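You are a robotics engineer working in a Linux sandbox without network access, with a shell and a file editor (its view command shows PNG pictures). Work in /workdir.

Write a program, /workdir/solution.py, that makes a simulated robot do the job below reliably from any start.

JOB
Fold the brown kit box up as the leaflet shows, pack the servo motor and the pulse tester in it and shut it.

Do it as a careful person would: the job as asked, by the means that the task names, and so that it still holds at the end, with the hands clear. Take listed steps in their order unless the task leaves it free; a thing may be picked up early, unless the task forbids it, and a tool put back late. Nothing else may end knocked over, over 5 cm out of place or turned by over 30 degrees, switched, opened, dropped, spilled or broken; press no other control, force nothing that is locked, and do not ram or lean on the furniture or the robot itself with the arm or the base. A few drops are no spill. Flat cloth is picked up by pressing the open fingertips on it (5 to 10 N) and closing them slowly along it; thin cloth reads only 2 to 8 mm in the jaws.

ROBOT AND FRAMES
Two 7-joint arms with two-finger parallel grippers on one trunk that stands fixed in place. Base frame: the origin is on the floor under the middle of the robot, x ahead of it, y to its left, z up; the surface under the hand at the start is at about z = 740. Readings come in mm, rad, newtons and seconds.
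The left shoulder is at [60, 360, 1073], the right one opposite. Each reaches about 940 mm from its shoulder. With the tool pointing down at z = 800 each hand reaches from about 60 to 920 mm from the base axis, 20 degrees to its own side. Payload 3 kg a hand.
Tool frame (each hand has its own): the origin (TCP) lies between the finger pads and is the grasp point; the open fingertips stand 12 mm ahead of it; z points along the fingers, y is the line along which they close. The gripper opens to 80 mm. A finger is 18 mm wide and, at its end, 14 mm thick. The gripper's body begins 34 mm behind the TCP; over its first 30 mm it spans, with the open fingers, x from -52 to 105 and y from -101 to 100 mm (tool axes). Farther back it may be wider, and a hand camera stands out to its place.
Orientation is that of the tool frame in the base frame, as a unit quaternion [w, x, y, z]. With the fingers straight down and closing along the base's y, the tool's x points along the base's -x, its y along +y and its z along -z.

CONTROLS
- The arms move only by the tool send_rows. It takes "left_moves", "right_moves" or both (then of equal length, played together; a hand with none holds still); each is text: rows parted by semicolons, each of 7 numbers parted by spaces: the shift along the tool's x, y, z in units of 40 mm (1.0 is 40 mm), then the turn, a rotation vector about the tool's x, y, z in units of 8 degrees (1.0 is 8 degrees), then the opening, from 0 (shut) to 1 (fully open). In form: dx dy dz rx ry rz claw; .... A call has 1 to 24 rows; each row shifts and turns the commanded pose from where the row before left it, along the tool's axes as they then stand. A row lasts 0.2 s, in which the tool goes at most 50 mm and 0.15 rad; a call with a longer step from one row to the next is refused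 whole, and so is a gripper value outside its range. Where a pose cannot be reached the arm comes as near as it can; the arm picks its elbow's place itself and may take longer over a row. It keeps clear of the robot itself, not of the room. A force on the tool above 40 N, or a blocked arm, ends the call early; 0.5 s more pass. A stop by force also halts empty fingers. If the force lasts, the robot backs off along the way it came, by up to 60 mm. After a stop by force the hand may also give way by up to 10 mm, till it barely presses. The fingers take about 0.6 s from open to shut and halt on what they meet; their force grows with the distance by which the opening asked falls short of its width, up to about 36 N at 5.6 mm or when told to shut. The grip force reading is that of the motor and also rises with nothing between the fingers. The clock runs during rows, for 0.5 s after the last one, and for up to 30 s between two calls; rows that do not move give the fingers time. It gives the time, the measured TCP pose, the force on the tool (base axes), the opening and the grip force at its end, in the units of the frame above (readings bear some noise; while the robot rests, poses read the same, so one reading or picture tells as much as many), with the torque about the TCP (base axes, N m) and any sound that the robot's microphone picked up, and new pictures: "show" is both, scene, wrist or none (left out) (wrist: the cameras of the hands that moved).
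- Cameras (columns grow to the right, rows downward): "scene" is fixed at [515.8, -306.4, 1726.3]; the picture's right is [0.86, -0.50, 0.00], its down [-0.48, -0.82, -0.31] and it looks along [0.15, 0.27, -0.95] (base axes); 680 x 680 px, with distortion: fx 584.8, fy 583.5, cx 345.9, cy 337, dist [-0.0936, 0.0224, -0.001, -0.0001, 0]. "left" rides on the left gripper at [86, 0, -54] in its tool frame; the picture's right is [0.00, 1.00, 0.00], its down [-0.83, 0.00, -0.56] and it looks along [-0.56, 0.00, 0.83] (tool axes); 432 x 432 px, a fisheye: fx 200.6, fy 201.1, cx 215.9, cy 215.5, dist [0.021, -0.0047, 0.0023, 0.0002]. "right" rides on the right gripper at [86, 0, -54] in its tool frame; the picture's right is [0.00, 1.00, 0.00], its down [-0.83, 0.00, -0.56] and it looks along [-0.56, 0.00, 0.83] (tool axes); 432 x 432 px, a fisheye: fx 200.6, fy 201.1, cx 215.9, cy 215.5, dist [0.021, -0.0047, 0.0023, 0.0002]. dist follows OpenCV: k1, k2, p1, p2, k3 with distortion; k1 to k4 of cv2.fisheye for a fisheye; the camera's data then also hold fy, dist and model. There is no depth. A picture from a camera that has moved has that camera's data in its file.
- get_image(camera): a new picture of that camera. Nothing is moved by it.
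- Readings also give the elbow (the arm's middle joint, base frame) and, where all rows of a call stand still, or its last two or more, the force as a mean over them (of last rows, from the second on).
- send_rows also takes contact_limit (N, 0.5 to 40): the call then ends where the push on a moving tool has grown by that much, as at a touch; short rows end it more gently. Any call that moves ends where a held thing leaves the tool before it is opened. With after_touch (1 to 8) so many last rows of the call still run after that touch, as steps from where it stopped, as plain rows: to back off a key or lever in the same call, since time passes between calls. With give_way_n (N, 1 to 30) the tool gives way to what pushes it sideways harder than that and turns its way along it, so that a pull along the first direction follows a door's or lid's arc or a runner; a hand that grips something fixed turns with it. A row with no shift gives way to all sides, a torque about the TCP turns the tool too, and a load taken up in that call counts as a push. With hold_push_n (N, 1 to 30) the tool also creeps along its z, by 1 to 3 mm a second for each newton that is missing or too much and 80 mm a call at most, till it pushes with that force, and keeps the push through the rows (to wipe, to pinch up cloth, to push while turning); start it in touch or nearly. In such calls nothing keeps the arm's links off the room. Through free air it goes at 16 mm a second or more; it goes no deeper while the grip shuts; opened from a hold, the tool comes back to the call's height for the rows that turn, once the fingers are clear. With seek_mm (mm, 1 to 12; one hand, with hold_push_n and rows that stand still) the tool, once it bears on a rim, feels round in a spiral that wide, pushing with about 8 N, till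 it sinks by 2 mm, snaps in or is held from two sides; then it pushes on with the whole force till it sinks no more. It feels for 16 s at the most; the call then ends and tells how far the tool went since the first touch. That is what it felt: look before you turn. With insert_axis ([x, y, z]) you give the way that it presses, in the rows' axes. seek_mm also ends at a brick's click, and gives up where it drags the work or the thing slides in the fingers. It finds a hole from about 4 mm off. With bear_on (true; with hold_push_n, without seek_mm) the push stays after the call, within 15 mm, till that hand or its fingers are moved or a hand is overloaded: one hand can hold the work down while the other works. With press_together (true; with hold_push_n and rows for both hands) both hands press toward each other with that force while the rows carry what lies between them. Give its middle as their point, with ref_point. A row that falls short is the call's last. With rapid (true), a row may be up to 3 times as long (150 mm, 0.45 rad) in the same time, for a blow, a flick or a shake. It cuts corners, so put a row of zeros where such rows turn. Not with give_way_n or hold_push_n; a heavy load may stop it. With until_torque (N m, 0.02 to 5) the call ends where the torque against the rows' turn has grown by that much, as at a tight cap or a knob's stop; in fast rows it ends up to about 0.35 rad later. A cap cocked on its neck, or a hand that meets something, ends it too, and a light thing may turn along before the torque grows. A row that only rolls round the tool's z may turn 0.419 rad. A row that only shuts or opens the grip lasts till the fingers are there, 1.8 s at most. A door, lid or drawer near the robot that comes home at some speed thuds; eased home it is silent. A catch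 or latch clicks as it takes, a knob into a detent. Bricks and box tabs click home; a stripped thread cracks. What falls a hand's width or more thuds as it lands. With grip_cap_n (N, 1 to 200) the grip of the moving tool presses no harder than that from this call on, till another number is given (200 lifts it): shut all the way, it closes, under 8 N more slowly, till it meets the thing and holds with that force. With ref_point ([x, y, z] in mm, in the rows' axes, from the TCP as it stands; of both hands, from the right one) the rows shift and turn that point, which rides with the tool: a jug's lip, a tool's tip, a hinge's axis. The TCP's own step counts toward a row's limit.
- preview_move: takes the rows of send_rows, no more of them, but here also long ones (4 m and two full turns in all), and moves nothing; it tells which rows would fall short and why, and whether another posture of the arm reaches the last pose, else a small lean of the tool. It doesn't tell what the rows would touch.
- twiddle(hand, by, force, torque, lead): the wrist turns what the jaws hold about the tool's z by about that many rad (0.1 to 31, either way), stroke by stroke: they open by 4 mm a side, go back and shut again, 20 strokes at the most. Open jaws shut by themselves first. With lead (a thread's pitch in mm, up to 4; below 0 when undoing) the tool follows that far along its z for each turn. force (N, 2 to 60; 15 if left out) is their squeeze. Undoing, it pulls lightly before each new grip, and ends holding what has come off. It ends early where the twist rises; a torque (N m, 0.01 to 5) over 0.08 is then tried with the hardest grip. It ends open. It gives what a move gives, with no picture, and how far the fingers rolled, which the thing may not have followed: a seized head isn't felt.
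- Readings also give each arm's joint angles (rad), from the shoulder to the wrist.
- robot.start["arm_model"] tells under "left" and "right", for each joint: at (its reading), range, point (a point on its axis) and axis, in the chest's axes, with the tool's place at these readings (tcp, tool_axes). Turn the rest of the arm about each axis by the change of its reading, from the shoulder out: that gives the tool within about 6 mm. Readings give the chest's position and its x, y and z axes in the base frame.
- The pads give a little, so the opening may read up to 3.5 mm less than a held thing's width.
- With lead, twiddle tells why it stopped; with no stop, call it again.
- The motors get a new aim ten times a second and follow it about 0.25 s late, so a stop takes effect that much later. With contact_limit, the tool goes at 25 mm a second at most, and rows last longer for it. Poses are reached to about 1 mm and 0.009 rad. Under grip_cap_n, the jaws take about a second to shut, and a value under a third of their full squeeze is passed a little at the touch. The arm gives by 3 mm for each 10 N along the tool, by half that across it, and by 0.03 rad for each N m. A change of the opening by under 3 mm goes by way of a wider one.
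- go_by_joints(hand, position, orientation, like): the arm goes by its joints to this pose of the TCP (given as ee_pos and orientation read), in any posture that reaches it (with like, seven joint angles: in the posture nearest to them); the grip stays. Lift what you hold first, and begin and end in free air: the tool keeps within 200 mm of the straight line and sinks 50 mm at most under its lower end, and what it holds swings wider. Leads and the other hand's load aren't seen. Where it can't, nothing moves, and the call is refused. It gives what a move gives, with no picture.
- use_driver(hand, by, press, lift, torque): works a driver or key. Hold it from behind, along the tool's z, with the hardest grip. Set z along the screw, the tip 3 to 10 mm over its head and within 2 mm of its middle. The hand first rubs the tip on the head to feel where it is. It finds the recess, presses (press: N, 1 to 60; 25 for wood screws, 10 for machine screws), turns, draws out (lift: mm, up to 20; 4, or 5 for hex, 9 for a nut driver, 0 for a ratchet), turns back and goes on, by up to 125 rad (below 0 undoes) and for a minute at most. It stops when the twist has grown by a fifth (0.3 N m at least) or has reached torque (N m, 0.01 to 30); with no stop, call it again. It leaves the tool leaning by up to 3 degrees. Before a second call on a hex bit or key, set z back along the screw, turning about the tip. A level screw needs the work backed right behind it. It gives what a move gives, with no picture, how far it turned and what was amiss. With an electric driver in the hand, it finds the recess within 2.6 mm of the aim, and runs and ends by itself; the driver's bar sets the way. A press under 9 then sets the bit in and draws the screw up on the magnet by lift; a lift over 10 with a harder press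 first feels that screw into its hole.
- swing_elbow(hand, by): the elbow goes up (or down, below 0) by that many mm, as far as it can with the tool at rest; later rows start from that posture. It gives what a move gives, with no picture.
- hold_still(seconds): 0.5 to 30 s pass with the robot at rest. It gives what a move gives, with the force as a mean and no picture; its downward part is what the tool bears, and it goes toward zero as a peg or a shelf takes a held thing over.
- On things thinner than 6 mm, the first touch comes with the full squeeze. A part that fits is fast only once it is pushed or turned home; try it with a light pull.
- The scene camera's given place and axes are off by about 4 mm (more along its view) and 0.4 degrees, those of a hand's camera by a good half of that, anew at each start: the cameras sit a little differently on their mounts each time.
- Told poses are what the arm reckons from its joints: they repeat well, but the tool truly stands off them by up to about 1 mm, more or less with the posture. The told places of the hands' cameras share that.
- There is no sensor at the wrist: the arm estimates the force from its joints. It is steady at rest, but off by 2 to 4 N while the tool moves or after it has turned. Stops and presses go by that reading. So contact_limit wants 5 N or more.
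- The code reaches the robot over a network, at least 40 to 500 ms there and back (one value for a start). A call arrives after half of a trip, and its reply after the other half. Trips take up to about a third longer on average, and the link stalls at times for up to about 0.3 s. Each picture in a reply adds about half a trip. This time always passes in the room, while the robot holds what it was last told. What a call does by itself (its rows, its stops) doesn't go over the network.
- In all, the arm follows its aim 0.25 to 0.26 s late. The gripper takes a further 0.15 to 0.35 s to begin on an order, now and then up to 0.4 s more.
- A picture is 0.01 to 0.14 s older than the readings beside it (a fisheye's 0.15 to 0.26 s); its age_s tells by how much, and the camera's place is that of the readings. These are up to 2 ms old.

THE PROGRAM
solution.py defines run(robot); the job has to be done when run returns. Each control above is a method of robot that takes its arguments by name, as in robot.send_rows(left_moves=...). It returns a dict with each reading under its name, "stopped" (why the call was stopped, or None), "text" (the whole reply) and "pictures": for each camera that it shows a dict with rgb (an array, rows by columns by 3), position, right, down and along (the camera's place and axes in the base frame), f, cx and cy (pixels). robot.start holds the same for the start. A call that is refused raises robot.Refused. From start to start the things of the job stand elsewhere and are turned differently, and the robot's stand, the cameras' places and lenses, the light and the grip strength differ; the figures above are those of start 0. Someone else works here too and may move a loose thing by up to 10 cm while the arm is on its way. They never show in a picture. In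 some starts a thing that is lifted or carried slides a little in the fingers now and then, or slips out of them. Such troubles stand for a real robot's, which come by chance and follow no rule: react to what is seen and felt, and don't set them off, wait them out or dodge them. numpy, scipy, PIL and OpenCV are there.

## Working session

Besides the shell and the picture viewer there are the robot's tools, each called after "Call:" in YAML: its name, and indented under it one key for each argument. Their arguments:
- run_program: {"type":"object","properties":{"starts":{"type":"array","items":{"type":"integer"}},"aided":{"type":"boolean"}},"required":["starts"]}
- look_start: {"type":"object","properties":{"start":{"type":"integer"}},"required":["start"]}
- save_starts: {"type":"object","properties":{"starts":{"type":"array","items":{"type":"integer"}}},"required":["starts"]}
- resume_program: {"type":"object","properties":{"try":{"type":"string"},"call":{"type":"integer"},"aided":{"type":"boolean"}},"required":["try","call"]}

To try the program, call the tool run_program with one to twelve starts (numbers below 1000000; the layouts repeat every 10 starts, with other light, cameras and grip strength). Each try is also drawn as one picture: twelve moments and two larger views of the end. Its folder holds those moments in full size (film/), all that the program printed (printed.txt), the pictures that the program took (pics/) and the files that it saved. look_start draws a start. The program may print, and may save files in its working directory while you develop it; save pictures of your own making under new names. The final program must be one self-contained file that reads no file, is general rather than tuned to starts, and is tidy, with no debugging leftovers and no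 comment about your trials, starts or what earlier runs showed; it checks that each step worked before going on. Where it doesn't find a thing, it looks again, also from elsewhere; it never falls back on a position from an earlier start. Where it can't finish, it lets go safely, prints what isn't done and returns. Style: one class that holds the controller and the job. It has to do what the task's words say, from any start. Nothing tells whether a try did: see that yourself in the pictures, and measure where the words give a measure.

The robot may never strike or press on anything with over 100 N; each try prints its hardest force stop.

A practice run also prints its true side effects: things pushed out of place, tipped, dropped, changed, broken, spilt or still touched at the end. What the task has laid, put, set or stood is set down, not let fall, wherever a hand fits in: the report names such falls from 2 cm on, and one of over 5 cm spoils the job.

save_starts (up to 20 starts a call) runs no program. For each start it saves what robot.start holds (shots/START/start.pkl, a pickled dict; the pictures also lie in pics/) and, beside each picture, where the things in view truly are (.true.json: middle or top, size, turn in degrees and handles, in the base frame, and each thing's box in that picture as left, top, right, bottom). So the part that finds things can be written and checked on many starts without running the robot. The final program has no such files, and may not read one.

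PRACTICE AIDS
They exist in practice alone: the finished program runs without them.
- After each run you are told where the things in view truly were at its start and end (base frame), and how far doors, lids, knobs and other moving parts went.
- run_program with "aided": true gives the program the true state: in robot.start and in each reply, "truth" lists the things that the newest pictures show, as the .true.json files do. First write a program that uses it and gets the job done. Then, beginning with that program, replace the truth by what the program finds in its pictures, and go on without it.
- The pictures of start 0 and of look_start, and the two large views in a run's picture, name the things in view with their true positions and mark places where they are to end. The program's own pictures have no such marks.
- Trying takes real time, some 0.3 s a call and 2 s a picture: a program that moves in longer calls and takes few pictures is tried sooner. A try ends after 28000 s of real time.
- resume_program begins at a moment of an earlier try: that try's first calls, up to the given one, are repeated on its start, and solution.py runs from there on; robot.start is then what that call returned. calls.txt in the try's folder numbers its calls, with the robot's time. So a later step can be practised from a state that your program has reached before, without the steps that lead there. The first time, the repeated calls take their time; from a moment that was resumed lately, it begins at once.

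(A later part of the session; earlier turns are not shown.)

```bash
cd /workdir; cat job.py
```

```text
from lib import *
SH={'left':np.array([60,360.,0]),'right':np.array([60,-360.,0])}
RL,RR=yawR(-90),yawR(90)
E=35.
def ang2(d): return np.cos(np.radians(d)),np.sin(np.radians(d))
class Job(Ctl):
    edge=545.
    def frame(s):
        T=s.T; o=np.array(T['box']['centre']); yaw=T['box']['yaw']%360-180
        if 'lid flap' in T and all(abs(T[n]['now'])<3 for n in('back wall','lid') if n in T) and s.fresh('lid flap'):
            d=o-np.array(T['lid flap']['pivot']); yaw=np.degrees(np.arctan2(-d[0],d[1]))
        s.B=Frame(o[0],o[1],yaw); return s.B
    def fresh(s,n): return any(t['name'].endswith(n) for t in s.last.get('truth',[]))
    def both(s,l,r,step=40,turn=7.5,**k):
        a=s.line('left',l,step,turn); b=s.line('right',r,step,turn)
        return s.send({'left':a,'right':b},**k)
    def above(s,h,w,z=None,g=None):
        """waypoints: up, over, down to 25 above w"""
        p,R=s.cmd[h]; g=w[2] if len(w)>2 else s.grip[h]
        z=z or 740+125
        return [((p[0],p[1],max(p[2],z)) if p[2]<z else p,R,s.grip[h]),((w[0][0],w[0][1],max(z,w[0][2])),w[1],g)]
    def pressed(s,h,w,N):
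        rad=w[0]-SH[h]; rad[2]=0
        return (w[0]-N*(0.5*Z+0.2*unit(rad)),)+tuple(w[1:])
    def up(s,w,dz): return (w[0]+Z*dz,)+tuple(w[1:])
    def cage(s,G):
        B=s.frame()
        def L(F,gap,z): return F.pose((0,186.4+9+gap,z),RL,(0,0,12.2),0)
        def Rr(F,gap,z): return F.pose((0,-337-9-gap,z),RR,(0,0,12.2),0)
        s.both(s.above('left',L(B,8,0))+[L(B,8,15)],s.above('right',Rr(B,8,0))+[Rr(B,8,15)])
        s.both([L(B,8,0.3),L(B,-1.5,0.3)],[Rr(B,8,0.3),Rr(B,-1.5,0.3)],step=4); s.st('caged'); s.ang()
        n=int(max(np.linalg.norm(L(B,0,0)[0]-L(G,0,0)[0]),np.linalg.norm(Rr(B,0,0)[0]-Rr(G,0,0)[0]))/15)+2
        Fs=[Frame(*(B.o[:2]+(G.o-B.o)[:2]*t),B.yaw+(G.yaw-B.yaw)*t) for t in (1-np.cos(np.linspace(0,np.pi,n+1)[1:]))/2]
        s.send({'left':[L(F,-1.5,.3) for F in Fs],'right':[Rr(F,-1.5,.3) for F in Fs]}); s.st('moved'); s.ang()
        s.both([L(G,8,.3),L(G,10,30),L(G,10,110)],[Rr(G,8,.3),Rr(G,10,30),Rr(G,10,110)],show='both'); s.st('let go'); s.ang()
    def scoop_pose(s,hinge,e,L,R0,th,phi,sd,g=80,push=0,T=np.eye(3)):
        """pad of the outer finger under the panel's free edge; th: elevation of the panel"""
        hinge=np.array(hinge,float); e=np.array(e,float); ax=np.cross(Z,e)
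        R=rot(ax,phi)@R0; sg=np.sign((R0@Y)@e)
        c,si=ang2(th); tip=hinge+L*(c*e+si*Z)+1.5*(si*e-c*Z)
        c2,s2=ang2(max(th,90-phi)); pt=tip-sd*(c2*e+s2*Z)+push*(-s2*e+c2*Z)
        if th>180-phi: pt=pt+Z*0
        return s.B.pose(pt,R,(0,sg*g/2,12.2),g/80)
    def rocker(s,uc,v,gam,N,dz=0,lean=0):
        Rg=rot(Y,-gam); o=np.array([-s.E,0,0.])
        pt=o+Rg@(np.array([uc,v,3+dz])-o)
        return s.pressed('left',s.B.pose(pt,Rg@rot(X,-lean)@RL,(9*(lean>0),0,12.2),1),N)
    def tilt_hinge(s,u,v,gam):
        o=np.array([-s.E,0,0.]); return o+rot(Y,-gam)@(np.array([u,v,1.5])-o)
    def far(s,uh,L,uc,vh,vs,top,name,lean=0,gam=9,phi=18):
        B=s.frame(); s.E=B.o[0]-s.edge
        RS=rot(X,lean)@RR
        def sp(g,th,sd,push,phi=phi): return s.scoop_pose(s.tilt_hinge(uh,vs,g),X,L,RS,th,phi,sd,push=push)
        sd=(s.tilt_hinge(uh+L,vs,gam)[2]-1.5-14*ang2(phi)[1]-2.5-9*ang2(lean)[1])/ang2(phi)[0]
        w=s.rocker(uc,vh,0,0,6,lean); w2=sp(gam,gam,sd,-12)
        s.both(s.above('left',w)+[w],s.above('right',w2)+[s.up(w2,10)])
        s.both([s.rocker(uc,vh,0,0,0,lean),s.rocker(uc,vh,0,10,0,lean)]+[s.rocker(uc,vh,g,10,0,lean) for g in np.linspace(0,gam,4)[1:]],[w2],step=5,show='both'); s.st('tilted'); s.ang()
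        s.go('right',sp(gam,gam,sd,3),step=5); s.st('touch'); s.ang()
        ts=np.linspace(0,1,6)[1:]
        s.send({'left':[s.rocker(uc,vh,gam*(1-t),10+12*t,0,lean) for t in ts],'right':[sp(gam*(1-t),gam+(34-gam)*t,sd+(14-sd)*t,4) for t in ts]},show='both'); s.st('flat'); s.ang()
        return lambda th,ph=None: sp(0,th,14 if th<60 else 12,2,ph or phi)
    def sweep(s,h,f,a,b,hold=0,**k):
        s.send({h:[f(t) for t in np.linspace(a,b,int(abs(b-a)/9)+2)[1:]]+[f(b)]*int(hold*5)},**k); s.st(f'swept {b}'); s.ang()
    def hold(s,h,u,v,R,g,N=22):
        w=s.B.pose((u,v,3),R,(0,0,12.2),g/80)
        return s.above(h,w)+[s.up(w,8)],[w,s.pressed(h,w,N)]
    def near(s,uh,L,vs,holdw,phi=25,lean=0):
        RS=rot(X,lean)@RR
        def sp(th,ph=phi,push=2): return s.scoop_pose((-uh,vs,1.5),-X,L,RS,th,ph,14 if th<60 else 12,push=push)
        w=sp(0,push=-8)
        s.both(holdw[0],s.above('right',w)+[s.up(w,30)])
        s.both(holdw[1],[s.up(w,15),w],step=8); s.st('ready'); s.bear('left'); s.ang()
        return sp
    def ear(s,h,su,sv,gap=20):
        """su: sign of u of the side, sv: sign of v of the ear"""
        R=RL if h=='left' else RR
        def P(a,n,g,z=20):
            # a along the flat ear, n = inner finger's pad, inward of the wall
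            return s.B.pose((su*(81.5-(n-g/2)),sv*(83+a),z),R,(0,0,12.2),g/80)
        w=P(35,-42,44)
        s.go(h,*s.above(h,w,z=740+90),w)
        s.go(h,P(34,0,44),P(26,18,44),P(12,27,44),P(-20,27,44),P(-20,gap-1.5,gap),P(-20,gap-1.5,gap),P(-20,gap-1.5,gap),step=12); s.st('pinched'); s.ang()
        s.go(h,P(-20,27,44),P(-20,27,44),P(-5,29,44,30),P(10,29,44,75),step=20); s.st('ear'); s.ang()
    def front_pose(s,th,phi=25,push=2,u=-58):
        """x face of the left hand's far finger under the inner wall"""
        R=rot(X,-phi)@RL
        if th<=100: hinge=np.array([u,86.5,1.5]); L=101.5; el=th
        else: hinge=np.array([u,84,50.]); L=52; el=th+10*(180-th)/80
        c,si=ang2(el); tip=hinge+L*(c*Y+si*Z)+1.5*(si*Y-c*Z)
        c2,s2=ang2(max(el,90-phi)); pt=tip-15*(c2*Y+s2*Z)+push*(-s2*Y+c2*Z)
        return s.B.pose(pt,R,(-9,47,12.2),1)

    def park(s,h,dv=110,z=125):
        """straight up clear of the box, then away along the box"""
        p,R=s.cmd[h]; sg=1 if h=='left' else -1; d=s.B.R@Y*sg
        z1=max(p[2],740+72)
        return [((p[0],p[1],z1),R,s.grip[h]),(np.array([p[0],p[1],max(z1,740+z)])+d*dv,R,s.grip[h])]
    def arrive(s,h,w,dv=70,z=125):
        """turn to w's orientation off to the hand's own side, then come in over w"""
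        sg=1 if h=='left' else -1; d=s.B.R@Y*sg; g=w[2] if len(w)>2 else s.grip[h]
        q=np.array([w[0][0],w[0][1],max(740+z,w[0][2])])
        return [(q+d*dv,w[1],g),(np.array([q[0],q[1],max(740+85,w[0][2])]),w[1],g)]
    def hold(s,h,u,v,R,g,N=22):
        w=s.B.pose((u,v,3),R,(0,0,12.2),g/80)
        return s.arrive(h,w)+[s.up(w,8)],[w,s.pressed(h,w,N)]
    def near(s,uh,L,vs,holdw,phi=25,lean=0):
        RS=rot(X,lean)@RR
        def sp(th,ph=phi,push=2): return s.scoop_pose((-uh,vs,1.5),-X,L,RS,th,ph,14 if th<60 else 12,push=push)
        w=sp(0,push=-8)
        s.both(s.park('left'),s.park('right'))
        s.both(holdw[0],s.arrive('right',w)+[s.up(w,30)])
        s.both(holdw[1],[s.up(w,15),w],step=8); s.st('ready'); s.bear('left'); s.ang()
        return sp

    def sunk(s,h,w,dz):
        rad=w[0]-SH[h]; rad[2]=0
        return (w[0]-dz*(Z+0.3*unit(rad)),)+tuple(w[1:])
    def hold(s,h,u,v,R,g):
        w=s.B.pose((u,v,3),R,(0,0,12.2),g/80)
        return s.arrive(h,w)+[s.up(w,8)],[s.up(w,2),s.sunk(h,w,1),s.sunk(h,w,4)]
    def bear(s,h,N=22):
        for _ in range(3):
            F=s.last[h+'_wrist_force'][2]
            if abs(F-N)<4: return
            give=np.clip((s.meas(h)[0][2]-s.cmd[h][0][2])/max(F,1),0.25,0.5)
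            s.go(h,s.sunk(h,s.cmd[h],np.clip((N-F)*give,-5,6)),step=3); s.st('bear')
    def ear(s,h,su,sv,gap=20,lam=18):
        a=sv*Y; n=-su*X; o=np.array([su*83.5,sv*83,13.])
        def P(pa,pn,psi,g,dz=0):
            """leading lower edge of the inner finger, middle at (pa, pn)"""
            c,si=ang2(psi); d=c*a+si*n; t=-si*a+c*n
            cl,sl=ang2(lam); zt=-cl*Z+sl*t; xt=-cl*t-sl*Z; yt=np.cross(zt,xt)
            return s.B.pose(o+pa*a+pn*n+dz*Z,np.column_stack([xt,yt,zt]),(-9,np.sign(yt@d)*(g/2+7),12.2),g/80)
        def arc(b):
            c,si=ang2(b); return P(44*c+1.5*si,44*si-1.5*c,max(b,8),50)
        w=P(44,-22,8,50)
        s.go(h,*s.park(h,30,90),*s.arrive(h,w,30,100),s.up(w,20),w)
        s.send({h:s.line(h,[arc(0)],12)+[arc(b) for b in np.linspace(0,90,12)[1:]]}); s.st('90'); s.ang()
        s.go(h,P(-29,36,90,42),*[P(-29,gap+7.5,90,gap)]*3,step=12); s.st('pinched'); s.ang()
        s.go(h,P(-29,36,90,44),P(-29,36,90,44),P(0,42,90,50,4),P(10,42,90,50,60),step=20); s.st('ear'); s.ang()
    def elbow(s,h,z=1170):
        by=z-s.last[h+'_elbow'][2]
        if by<-25:
            s.last=s.r.swing_elbow(hand=h,by=float(by)); s.n+=1; s.moved=(h,); s.note(s.last); s.st('elbow'); print('   ',s.last[h+'_elbow']); s.save()
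    def roll_pose(s,el,u=40,g=None,dv=0):
        tau=np.interp(el,[215,262],[20,0]); R=rot(X,-tau)@yawR(0)
        c,si=ang2(el); out=np.array([0,si,-c]); d=np.array([0,c,si])
        h3=np.array([u,np.interp(el,[100,190],[83,79.5])+dv,np.interp(el,[100,190],[55,49.5])])
        if el<160: return s.B.pose(h3+np.interp(el,[100,160],[32,40])*d+1.0*out,R,(0,-22-14,12.2),44/80)
        pt=h3+np.interp(el,[160,220],[26,30])*d+1.0*out
        w=np.clip((90.5-pt[1])/ang2(tau)[0],0,44)
        if el>=270: pt[1]=78; w=10
        return s.B.pose(pt,R,(0,-w/2,12.2),w/80 if g is None else g)
    edge=539.
    def drag(s,G,u=0):
        B=s.frame()
        P=lambda F,z,g: F.pose((u,83,z),yawR(0),(0,0,12.2),g/80)
        s.go('left',P(B,75,40),P(B,22,40),step=25); s.go('left',*[P(B,22,0)]*3,grip_cap_n=200); s.st('pinch'); s.ang()
        s.go('left',P(G,22,0),step=15,turn=2); s.st('dragged'); s.ang()
        s.go('left',*[P(G,22,40)]*3,P(G,80,40),step=25); s.ang()
    def rocker(s,uc,v,gam,sink,dz=0):
        Rg=rot(Y,-gam); o=np.array([-s.E,0,0.])
        pt=o+Rg@(np.array([uc,v,3+dz])-o)
        return s.sunk('left',s.B.pose(pt,Rg@RL,(0,0,12.2),1),sink)
    def far(s,uh,L,uc,vh,vs,lean=0,gam=9,phi=18):
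        B=s.frame(); s.E=B.o[0]-s.edge
        RS=rot(X,lean)@RR
        def sp(g,th,sd,push,phi=phi): return s.scoop_pose(s.tilt_hinge(uh,vs,g),X,L,RS,th,phi,sd,push=push)
        sd=(s.tilt_hinge(uh+L,vs,gam)[2]-1.5-14*ang2(phi)[1]-2.5-9*ang2(lean)[1])/ang2(phi)[0]
        w=s.rocker(uc,vh,0,0,6); w2=sp(gam,gam,sd,-12)
        s.both(s.park('left',30),s.park('right',30))
        s.both(s.arrive('left',w)+[w],s.arrive('right',w2)+[s.up(w2,10)])
        s.both([s.rocker(uc,vh,0,0),s.rocker(uc,vh,0,4)]+[s.rocker(uc,vh,g,4) for g in np.linspace(0,gam,4)[1:]],[w2],step=5); s.st('tilted'); s.ang()
        s.go('right',sp(gam,gam,sd,3),step=5); s.st('touch'); s.ang()
        ts=np.linspace(0,1,6)[1:]
        s.send({'left':[s.rocker(uc,vh,gam*(1-t),4+4*t) for t in ts],'right':[sp(gam*(1-t),gam+(38-gam)*t,sd+(12-sd)*t,4) for t in ts]}); s.st('flat'); s.bear('left',25); s.ang()
        return lambda th,ph=None: sp(0,th,12 if th<60 else 10,2,ph or phi)
    def flap_pose(s,th,phi=25,push=2,u=-53,sd=12):
        R=rot(X,phi)@RR
        c,si=ang2(th); e=-Y; tip=np.array([u,-297.5,1.5])+39.5*(c*e+si*Z)+1.5*(si*e-c*Z)
        c2,s2=ang2(max(th,90-phi)); pt=tip-sd*(c2*e+s2*Z)+push*(-s2*e+c2*Z)
        return s.B.pose(pt,R,(-9,-47,12.2),1)

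    def pinch_front(s,G=None,u=0):
        B=s.frame()
        P=lambda F,z,g: F.pose((u,83,z),yawR(0),(0,0,12.2),g/80)
        s.go('left',*s.arrive('left',P(B,75,40),20),P(B,24,40),step=30); s.go('left',*[P(B,24,0)]*3,grip_cap_n=200); s.st('pinch'); s.ang()
        if G is not None:
            s.go('left',P(G,24,0),step=15,turn=2); s.st('dragged'); s.ang()
    def back_pose(s,v,z,lean,g=40):
        """leading edge of the right hand's fingertips"""
        return s.B.pose((0,v,z),rot(X,lean)@RR,(-9,0,12.2),g/80)
    def chain(s,t1,t2,sl,out=1.5):
        a=ang2(t1); b=ang2(t1+t2)
        return np.array([-86.5-48*a[0]-sl*b[0]-out*b[1],1.5+48*a[1]+sl*b[1]-out*b[0]])
    def raise_back(s):
        w=s.back_pose(-332,11,25)
        s.go('right',*s.arrive('right',w,10),s.up(w,20)); s.go('right',w,s.back_pose(-305,11,25),step=10); s.st('under'); s.ang()
        def f(E):
            t1=E*0.6; t2=E*0.4
            sl=np.interp(E,[0,20,60],[165,158,145]); 
            v,z=s.chain(t1,t2,sl)
            return s.back_pose(v,max(z,11),np.interp(E,[0,60],[25,42]))
        s.send({'right':[f(E) for E in np.linspace(0,70,16)[1:]]},show='scene'); s.st('lifted'); s.ang()
        path=[s.back_pose(*s.chain(t1,t2,sl),42) for t1,t2,sl in zip(np.linspace(42,90,10),np.linspace(28,10,10),np.linspace(145,-2,10))][1:]
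        s.send({'right':path+path[-1:]*5},show='scene'); s.st('upright'); s.ang()
        s.go('right',s.back_pose(-130,50,42),s.back_pose(-230,90,42),step=15); s.go('right',s.back_pose(-300,150,10),show='scene'); s.st('left it'); s.ang()
    def pack(s,name,u,v):
        t=s.T[name]; c=np.array(t['centre'],float)
        a=(t['yaw']+90+90)%180-90-90   # fingers close across the short side
        a=min((t['yaw']+k*180 for k in range(-3,3)),key=lambda a:abs(a+90))
        R=yawR(a); top=t['foot_top_z'][1]-740
        G=lambda z,g:(np.array([c[0],c[1],740+z+12.2]),R,g/80)
        s.go('left',G(110,70),G(40,70)); s.go('left',G(7,70),step=15); s.go('left',*[G(7,0)]*3,grip_cap_n=20); s.st('grasp')
        P=lambda z,g:s.B.pose((u,v,z),RL,(0,0,12.2),g/80)
        s.go('left',G(110,0),P(110,0),P(40,0),step=30); s.go('left',P(10.5,0),step=10); s.st('down')
        s.go('left',*[P(10.5,54)]*3,P(110,54),step=25); s.st('packed'); print(s.T[name])
    def cradle(s,v,z,lam,front=False):
        return s.B.pose((0,v,z),rot(X,lam)@yawR(0),(0,54 if front else -40,12.2),1)
    def cradle_at(s,al,zr=33):
        """lean at which the front fingertip holds the lid al degrees open"""
        n=np.array([-np.sin(np.radians(al)),np.cos(np.radians(al))])
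        d=1.5-n@(np.array([-88.5,zr])-[-86.5,49.5])
        return s.cradle(-88.5,zr,al+np.degrees(np.arcsin(d/80)))
    def stop_pose(s,v,z,lean,g=50):
        return s.B.pose((0,v,z),rot(X,-lean)@RL,(-9,0,12.2),g/80)

    def press_front(s,N=18,lean=35):
        w=s.B.pose((0,83,51.5),rot(X,-lean)@RL,(9,0,12.2),50/80)
        s.go('left',*s.arrive('left',s.up(w,40),30),s.up(w,8)); s.go('left',s.up(w,2),s.sunk('left',w,1),s.sunk('left',w,4),step=5); s.st('on wall'); s.bear('left',N); s.ang()
    def raise_back(s):
        w=s.back_pose(-332,11,25)
        s.go('right',*s.arrive('right',w,10),s.up(w,20)); s.go('right',w,s.back_pose(-305,11,25),step=10); s.st('under'); s.ang()
        def f(E):
            t1=np.interp(E,[0,60,135],[0,38,88]); t2=E-t1
            sl=np.interp(E,[0,20,50,135],[167,156,140,146])
            v,z=s.chain(t1,t2,sl)
            return s.back_pose(v,max(z,11),np.interp(E,[0,40,80,135],[25,42,42,25]))
        for a,b in((0,30),(30,60),(60,90),(90,115),(115,135)):
            s.send({'right':[f(E) for E in np.linspace(a,b,7)[1:]]},show='scene' if b in(60,135) else 'none'); s.st('E %d'%b); s.ang(); print(s.fresh('back wall'),s.T['lid']['pivot'])
        s.send({'right':[f(E) for E in np.linspace(135,45,16)[1:]]})
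        s.go('right',s.back_pose(-300,130,42),s.back_pose(-330,170,10),show='scene'); s.st('left it'); s.ang()

    def pull(s,h,name,dist=110,lean=27):
        t=s.T[name]; c=np.array(t['centre'],float); a=c-SH[h]; a[2]=0; a=unit(a)
        psi=np.degrees(np.arctan2(a[1],a[0])); R=rot(np.cross(a,Z),lean)@yawR(psi)
        G=lambda d,z,g:(np.array([c[0],c[1],740+z])-a*d-R@[0,0,12.2],R,g/80)
        s.go(h,G(90,90,80),G(2,40,80)); s.go(h,G(2,11,80),step=15); s.st('at'); s.go(h,*[G(2,11,0)]*3,grip_cap_n=12); s.st('grasp')
        s.go(h,G(dist,12,0),step=20); s.go(h,*[G(dist,12,80)]*3,G(dist+10,90,80),step=25,show='wrist'); s.st('pulled'); print(s.T[name])
    def pack(s,name,v):
        t=s.T[name]; c=np.array(t['centre'],float)
        a=min((t['yaw']+k*180 for k in range(-3,3)),key=lambda a:abs(a+70))
        R=yawR(a)
        G=lambda z,g:(np.array([c[0],c[1],740+z+12.2]),R,g/80)
        s.go('left',G(110,70),G(40,70),show='wrist'); s.go('left',G(7,70),step=15); s.go('left',*[G(7,0)]*3,grip_cap_n=20); s.st('grasp')
        P=lambda z,g:s.B.pose((0,v,z),RL,(0,0,12.2),g/80)
        s.go('left',G(75,0),P(75,0),P(40,0),step=30); s.go('left',P(10.5,0),step=10); s.st('down')
        s.go('left',*[P(10.5,56)]*3,P(110,56),step=25,show='wrist'); s.st('packed'); print(s.T[name])
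    def shut(s):
        def body(E,lam=35):
            t1=np.interp(E,[54,100,142],[37,68,90]); v,z=s.chain(t1,E-t1,148)
            return s.B.pose((0,v,z),rot(X,lam)@yawR(0),(0,101,-34),1)
        def tip(E):
            t1=np.interp(E,[54,100,135],[37,68,88]); v,z=s.chain(t1,E-t1,82)
            return s.B.pose((0,v,z),rot(X,np.interp(E,[100,135],[35,45]))@yawR(0),(0,54,12.2),1)
        w=body(54); w=(w[0]-s.B.R@Y*35,)+w[1:]
        s.go('right',(w[0]-s.B.R@Y*40+Z*90,)+w[1:],w); s.st('behind'); s.ang()
        s.send({'right':[body(E) for E in np.linspace(54,100,9)]},show='scene'); s.st('100'); s.ang()
        s.send({'right':[tip(E) for E in np.linspace(102,135,7)]+[s.cradle_at(41)]},show='both'); s.st('cradle'); s.ang()
        p,R=s.cmd['left']; Yb=s.B.R@Y
        s.go('left',(p+Z*20,R),(p+Z*30+Yb*70,R),step=20)
        s.send({'right':[s.cradle_at(a) for a in np.linspace(41,22,6)[1:]]},show='both'); s.st('22'); s.ang()
        def fl(al,ph,l=25):
            d=np.radians(al-ph); e=np.array([np.cos(d),np.sin(d)]); n=np.array([-e[1],e[0]])
            v,z=np.array([-86.5,49.5])+163*np.array(ang2(al))+l*e+1.5*n
            return s.stop_pose(v,z,30)
        w=fl(22,35)
        s.go('left',(w[0]+Yb*40+Z*10,)+w[1:],w,step=20)
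        s.send({'left':[fl(22,ph) for ph in np.linspace(35,98,8)[1:]]},show='both'); s.st('flap'); s.ang()
        s.send({'left':[fl(18,101),fl(14,104),s.stop_pose(75,64,30),s.stop_pose(76,64,30)],'right':[s.cradle_at(a) for a in(18,14,12,10)]},show='both'); s.st('in'); s.ang()
        s.go('left',s.stop_pose(90,66,30),s.stop_pose(130,100,30),step=15); s.st('off'); s.ang()
        s.send({'right':[s.cradle_at(a) for a in(7,4,1,-1,-2,-2)]},show='both'); s.st('shut'); s.ang()
        p,R=s.cmd['right']
        s.go('right',(p-Yb*8+Z*8,R),(p-Yb*40+Z*70,R),(p-Yb*200+Z*120,R),step=20,show='both'); s.st('free'); s.ang()
        s.last=s.r.hold_still(seconds=5); s.note(s.last); s.pic(); s.ang()
```

```bash
cd /workdir; cat solution.py; echo ------; cat cam.py; echo -----; cat kin.py; echo -----; cat sheet.py; echo ----; cat edge0.py; echo ----; cat t2.py; ls runs | tr '\n' ' '; ls runs/030*; ls shots/0 shots/0/pics
```

```text
import sys
sys.path.insert(0,'/workdir')
from job import *
def run(robot):
    quiet()
    c=Job(robot); c.restore(29); c.frame()
    p,R=c.cmd['left']; c.go('left',(p+Z*20,R),(p+Z*80,R),(p+Z*100+Y*60,RL),step=30)
    c.pack('servo motor',32)
    c.pull('left','pulse tester')
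    c.pack('pulse tester',-33)
    c.frame(); c.press_front(10)
    c.shut()
------
import numpy as np, cv2, json
def project(cam,P):
    P=np.asarray(P,float); sh=P.shape[:-1]; P=P.reshape(-1,3)-np.asarray(cam['position'])
    x=P@np.asarray(cam['right']); y=P@np.asarray(cam['down']); z=P@np.asarray(cam['along'])
    d=np.asarray(cam['dist'])
    if cam['model']=='fisheye':
        r=np.hypot(x,y)+1e-9; th=np.arctan2(r,z); t2=th*th
        td=th*(1+d[0]*t2+d[1]*t2**2+d[2]*t2**3+d[3]*t2**4)
        a=x*td/r; b=y*td/r
    else:
        a=x/z; b=y/z; r2=a*a+b*b; k=1+d[0]*r2+d[1]*r2**2+d[4]*r2**3
        a,b=a*k+2*d[2]*a*b+d[3]*(r2+2*a*a), b*k+d[2]*(r2+2*b*b)+2*d[3]*a*b
    return np.stack([cam['f']*a+cam['cx'],cam['fy']*b+cam['cy']],-1).reshape(sh+(2,))
def rectify(cam,img,c,yaw,ur,vr,z,s):
    # picture: columns = -v (front on left), rows = -u (far side on top)
    u=np.arange(ur[1],ur[0],-1/s); v=np.arange(vr[1],vr[0],-1/s)
    U,V=np.meshgrid(u,v,indexing='ij')
    P=np.stack([c[0]+np.cos(yaw)*U-np.sin(yaw)*V,c[1]+np.sin(yaw)*U+np.cos(yaw)*V,np.full(U.shape,z)],-1)
    q=project(cam,P).astype(np.float32)
    return cv2.remap(img,q[...,0],q[...,1],cv2.INTER_CUBIC)
-----
import numpy as np, pickle
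from lib import *
ST=pickle.load(open('/workdir/shots/0/start.pkl','rb'))
class Arm:
    def __init__(s,h):
        m=ST['arm_model'][h]; s.q0=np.array(m['at']); s.lim=np.array(m['range']); s.P=np.array(m['point'])+[0,0,1073]
        s.A=np.array([unit(a) for a in m['axis']]); s.tcp=np.array(m['tcp'])+[0,0,1073]; s.Rt=np.array(m['tool_axes']).T
    def fk(s,q):
        R=np.eye(3); t=np.zeros(3); P=[];A=[]
        for i in range(7):
            P.append(R@s.P[i]+t); A.append(R@s.A[i])
            Ri=Rot.from_rotvec(A[-1]*(q[i]-s.q0[i])).as_matrix()
            R=Ri@R; t=Ri@(t-P[-1])+P[-1]
        return R@s.tcp+t,R@s.Rt,np.array(P),np.array(A)
    def ik(s,p,R,q=None,n=150):
        q=s.q0.copy() if q is None else q.copy()
        for _ in range(n):
            p1,R1,P,A=s.fk(q)
            e=np.r_[(p-p1)/300,Rot.from_matrix(R@R1.T).as_rotvec()]
            if np.linalg.norm(e)<1e-4: break
            J=np.vstack([np.cross(A,p1-P).T/300,A.T])
            d=J.T@np.linalg.solve(J@J.T+1e-3*np.eye(6),e); d*=min(1,0.2/np.abs(d).max())
            q=np.clip(q+d,s.lim[:,0],s.lim[:,1])
        return q,np.linalg.norm(e[:3])*300,np.degrees(np.linalg.norm(e[3:]))
if __name__=='__main__':
    np.set_printoptions(precision=2)
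    r=Arm('right'); l=Arm('left')
    for xe in(545,596):
        B=Frame(xe+35,-110,0)
        for phi in(10,15,20,25):
            p,R=B.pose((129,-55,5),rot(Y,phi)@yawR(90),(0,-40,12))
            print(xe,phi,'far side',*r.ik(p,R))
        for v in(55,-147,-180):
            print(xe,'left',v,*l.ik(*B.pose((-25,v,0),yawR(-90))))
        print(xe,'left lean',*l.ik(*B.pose((-25,-160,0),rot(X,-15)@yawR(-90))))
-----
import sys, cv2, numpy as np, glob, os
# sheet.py run cols size pattern...
run=sorted(glob.glob(f'/workdir/runs/{int(sys.argv[1]):03d}_*'))[0]; cols=int(sys.argv[2]); size=int(sys.argv[3])
fs=[]
for p in sys.argv[4:]: fs+=sorted(glob.glob(f'{run}/{p}.png' if '/' in p else f'{run}/pics/{p}.png'))
ims=[]
for f in fs:
    im=cv2.imread(f); im=cv2.resize(im,(size,size),interpolation=cv2.INTER_AREA if size<im.shape[0] else cv2.INTER_CUBIC)
    cv2.putText(im,os.path.basename(f)[:-4],(3,16),0,0.55,(0,255,255),1); ims.append(im)
while len(ims)%cols: ims.append(np.zeros_like(ims[0]))
cv2.imwrite('/workdir/v/s.png',np.vstack([np.hstack(ims[i:i+cols]) for i in range(0,len(ims),cols)]))
----
import pickle, numpy as np, cv2, json, glob
from cam import *
ims=[]
for s in range(10):
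    st=pickle.load(open(f'shots/{s}/start.pkl','rb'))
    T=json.load(open(glob.glob(f'shots/{s}/pics/*scene*.true.json')[0]))
    out=[]
    for n,c in st['pictures'].items():
        xs=np.arange(450,700,1.); ys=np.arange(-700,500,20.)
        Xg,Yg=np.meshgrid(xs,ys); P=np.stack([Xg,Yg,np.full(Xg.shape,740.)],-1)
        q=project(c,P).astype(np.float32)
        im=cv2.remap(c['rgb'],q[...,0],q[...,1],cv2.INTER_LINEAR).astype(float)
        g=(im[...,1]>im[...,0]*1.12)&(im[...,1]>im[...,2]*0.9)&(im[...,1]>30)
        pts=[(xs[np.argmax(np.convolve(r,np.ones(8),'valid')>=8)],y) for r,y in zip(g,ys) if (np.convolve(r,np.ones(8),'valid')>=8).any()]
        pts=np.array(pts)
        best=(0,)
        for i in range(len(pts)):
            for j in range(i+5,len(pts)):
                k=(pts[j,0]-pts[i,0])/(pts[j,1]-pts[i,1]); b=pts[i,0]-k*pts[i,1]
                m=np.abs(pts[:,0]-k*pts[:,1]-b)<1.5
                if abs(k)<.2 and m.sum()>best[0]: best=(m.sum(),*np.polyfit(pts[m,1],pts[m,0],1))
        out.append(f'{n}: n={best[0]} x0={best[2]:.0f} ang={-np.degrees(best[1]):.1f}' if best[0] else n+' none')
    print(s,out,st['chest position'],[ (t['name'],t['centre']) for t in (T if isinstance(T,list) else T['things']) if t['name']=='brown kit box'])
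----
import json,glob,pickle,numpy as np,cv2
from cam import *
np.set_printoptions(precision=2,suppress=True,linewidth=200)
def truth(s): return {t['name']:t for f in glob.glob(f'shots/{s}/pics/*.true.json') for t in json.load(open(f))['things']}
acc=[]
for s in range(20):
    st=pickle.load(open(f'shots/{s}/start.pkl','rb')); T=truth(s)
    b=T['brown kit box']; o=np.array(b['centre'],float)
    d=o-np.array(T['brown kit box lid flap']['pivot']) if 'brown kit box lid flap' in T else None
    yaw=np.arctan2(-d[0],d[1]) if d is not None else np.radians(b['yaw']%360-180)
    out=[]
    for n in('right','left'):
        c=st['pictures'][n]; im=cv2.GaussianBlur(c['rgb'].astype(np.float32),(0,0),1)+2
        def col(P):
            q=project(c,np.array(P,float)); x,y=int(q[0]),int(q[1]); return px(x,y)
        def px(x,y):
            if not(5<x<427 and 5<y<427): return '   -   '
            p=im[y-3:y+4,x-3:x+4].reshape(-1,3); m=p.mean(0)
            return '%3.0f %5.2f %5.2f'%(m[1],np.log(m[0]/m[1]),np.log(m[2]/m[1]))
        out.append(f"card {col(o)} floor {col([300,c['position'][1],0])} grn {col([o[0]+170,o[1],740])} grip {px(216,385)}")
    print(s,' | '.join(out))
    if s in(4,9,6,14,16,19):
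        c=st['pictures']['right']; acc.append(rectify(c,c['rgb'],o,yaw,(-145,145),(-350,200),741.5,2.5))
cv2.imwrite('v/s.png',np.mean(acc,0).astype(np.uint8)[...,::-1])
002_start0 003_start0 004_start0 005_start0 006_start0 007_start0 008_start0 009_start0 010_start0 011_start0 012_start0 013_start0 014_start0 015_start0 016_start0 017_start0 018_start0 019_start0 020_start0 021_start0 022_start0 023_start0 024_start0 025_start0 026_start0 027_start0 028_start0 029_start0 030_start0 calls.txt
film
film.png
log.txt
pics
printed.txt
solution.py
state.pkl
shots/0:
pics
start.pkl

shots/0/pics:
000_left.json
000_left.png
000_left.true.json
000_right.json
000_right.png
000_right.true.json
000_scene.json
000_scene.png
000_scene.true.json
```

```bash
cd /workdir; for r in 016 017 018 019 020 021 022 023 024 025 026 027 028 029 030; do d=$(ls -d runs/${r}_* 2>/dev/null); echo "== $d"; ls $d | tr '\n' ' '; echo; done 2>/dev/null | head -40; cat runs/030*/log.txt | cut -c1-220
```

```text
== runs/016_start0
calls.txt film film.png log.txt pics printed.txt solution.py state.pkl 
== runs/017_start0
calls.txt film film.png log.txt printed.txt solution.py state.pkl 
== runs/018_start0
calls.txt film film.png log.txt pics printed.txt solution.py state.pkl 
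== runs/019_start0
calls.txt film film.png log.txt pics printed.txt solution.py state.pkl 
== runs/020_start0
calls.txt film film.png log.txt pics printed.txt solution.py state.pkl 
== runs/021_start0
calls.txt film film.png log.txt pics printed.txt solution.py state.pkl 
== runs/022_start0
calls.txt film film.png log.txt pics printed.txt solution.py state.pkl 
== runs/023_start0
calls.txt film film.png log.txt pics printed.txt solution.py state.pkl 
== runs/024_start0
calls.txt film film.png log.txt pics printed.txt solution.py state.pkl 
== runs/025_start0
calls.txt film film.png log.txt pics printed.txt solution.py state.pkl 
== runs/026_start0
calls.txt film film.png log.txt pics printed.txt solution.py state.pkl 
== runs/027_start0
calls.txt film film.png log.txt pics printed.txt solution.py state.pkl 
== runs/028_start0
calls.txt film film.png log.txt pics printed.txt solution.py state.pkl 
== runs/029_start0
calls.txt film film.png log.txt pics printed.txt solution.py state.pkl 
== runs/030_start0
calls.txt film film.png log.txt pics printed.txt solution.py state.pkl 
[4 t=340.4] grasp | l p[674.7 140.3 758.5] e0.8 0.1d F[1.  2.9 0.3] o42 q-0.4 1.1 0.9 1.7 -1.0 0.9 -0.4
[6 t=345.3] down | l p[646.5 -24.1 762.6] e0.9 0.3d F[ 1.2  2.9 -0.6] o42 q-0.1 1.2 0.9 1.5 -1.0 1.0 -0.5
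[7 t=348.0] packed | l p[646.5 -23.8 861.9] e1.2 0.3d F[ 2.1  3.4 -1.8] o56 q-0.2 1.0 1.0 1.5 -0.9 1.1 -0.5
{'name': 'servo motor', 'centre': [646.0, -25.0, 753.0], 'size': [54.0, 42.0, 20.0], 'yaw': 91.0, 'tilt': 0, 'foot_top_z': [743.0, 763.0]}
[9 t=353.4] at | l p[873.3 121.2 762.2] e1.2 0.0d F[ 1.9 -1.8  2.1] o80 q-0.1 1.4 0.7 0.9 -1.0 0.6 0.4
[10 t=358.0] grasp | l p[873.8 120.9 761.7] e0.8 0.1d F[ 2.8 -0.7  1.2] o40 q-0.1 1.4 0.7 0.9 -1.0 0.6 0.4
[12 t=362.9] pulled | l p[760.  154.8 839.8] e1.8 0.1d F[2.3 0.3 0.5] o80 q-0.3 0.9 0.6 1.7 -1.1 0.4 0.7
{'name': 'pulse tester', 'centre': [792.0, 145.0, 750.0], 'size': [64.0, 40.0, 21.0], 'yaw': 164.0, 'tilt': 0, 'foot_top_z': [740.0, 761.0]}
[15 t=370.1] grasp | l p[791.6 146.  758.9] e1.1 0.4d F[ 1.6 -0.1 -0.1] o39 q-0.1 1.3 0.7 1.1 -0.8 1.0 0.3
[17 t=375.7] down | l p[647.9 -89.1 762.8] e1.0 0.5d F[1.8 3.6 0.1] o39 q0.1 1.3 0.9 1.2 -1.0 1.1 -0.5
[18 t=378.4] packed | l p[647.6 -89.3 861.8] e0.8 0.2d F[ 2.5  2.4 -1.1] o56 q0.0 1.1 1.0 1.3 -0.9 1.2 -0.5
{'name': 'pulse tester', 'centre': [648.0, -90.0, 753.0], 'size': [64.0, 40.0, 21.0], 'yaw': 91.0, 'tilt': 0, 'foot_top_z': [743.0, 764.0]}
[20 t=383.5] on wall | l p[645.7  26.2 806.5] e4.0 0.3d F[3.9 3.9 8.1] o50 q-0.6 1.3 1.1 1.8 -0.9 0.5 -0.8
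     [647.0, -57.0, 741.0] -179.0 0 bw=36.1 fw=89.4 iw=95.9 Fbe=91.3 Flw=97.4 Fs=90.0 l=16.6 lf=51.0 Nbe=90.3 Nfe=89.6 Nlw=98.0 Ns=89.6 wt=83.2
[21 t=387.6] behind | r p[ 651.8 -367.7  803.8] e0.9 0.2d F[ 0.9 -0.6  0.9] o80 q-1.1 1.1 1.0 2.0 -0.4 0.7 -0.0
     [647.0, -57.0, 741.0] -179.0 0 
[22 t=390.4] 100 | r p[ 648.6 -200.1  846.4] e1.0 0.2d F[ 0.4 -0.5 -0.8] o80 q-0.9 1.0 1.1 2.0 -0.4 0.6 0.2
     [647.0, -57.0, 741.0] -179.0 0 bw=71.6 l=26.6
[23 t=393.2] cradle | r p[ 647.8 -128.6  813.7] e2.3 0.2d F[ 2.3 -1.1 -0.3] o80 q-0.8 1.3 1.1 2.0 -0.3 0.5 0.1
     [647.0, -57.0, 742.0] -179.0 0 bw=90.6 l=47.6
[25 t=397.7] 22 | r p[ 647.5 -117.9  805.7] e1.2 0.4d F[-0.2 -0.3  3. ] o80 q-0.6 1.0 0.9 2.0 -0.4 0.5 0.3
     [647.0, -54.0, 741.0] -179.0 0 l=66.1 lf=45.1
[27 t=402.4] flap | l p[645.2  30.7 832.8] e1.7 0.2d F[2.  6.9 2.4] o50 q-0.6 1.2 1.1 1.8 -0.9 0.6 -0.7
     [647.0, -55.0, 741.0] -179.0 0 bw=85.0 Fbe=89.3 l=73.6 lf=89.4 Nbe=89.2
[28 t=404.8] in | l p[644.8  33.8 810.9] e1.4 0.2d F[4.2 4.3 2. ] o50 q-0.6 1.2 1.1 1.8 -0.9 0.6 -0.7 | r p[ 647.4 -112.6  801.1] e1.7 0.2d F[-0.6 -4.   1.2] o80 q-0.5 0.9 0.8 1.9 -0.5 0.5 0.5
     [647.0, -55.0, 741.0] -179.0 0 bw=86.5 l=82.8 lf=91.3
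[29 t=407.4] off | l p[644.3  87.6 846.6] e0.9 0.4d F[3.9 2.7 0.4] o50 q-0.7 1.2 1.2 1.9 -0.9 0.6 -0.8
     [647.0, -55.0, 741.0] -179.0 0 
[30 t=409.8] shut | r p[ 647.5 -107.7  793.7] e1.4 0.3d F[-0.3 -1.3  2.4] o80 q-0.3 0.8 0.7 1.9 -0.5 0.6 0.7
     [647.0, -55.0, 741.0] -179.0 0 l=93.5 lf=86.2
[31 t=414.1] free | r p[ 651.2 -307.8  913.4] e1.1 0.3d F[ 0.8 -0.6  0.4] o80 q-0.8 0.5 0.9 2.0 -0.3 0.8 0.2
     [647.0, -55.0, 741.0] -179.0 0 
     [647.0, -55.0, 741.0] -179.0 0 
```

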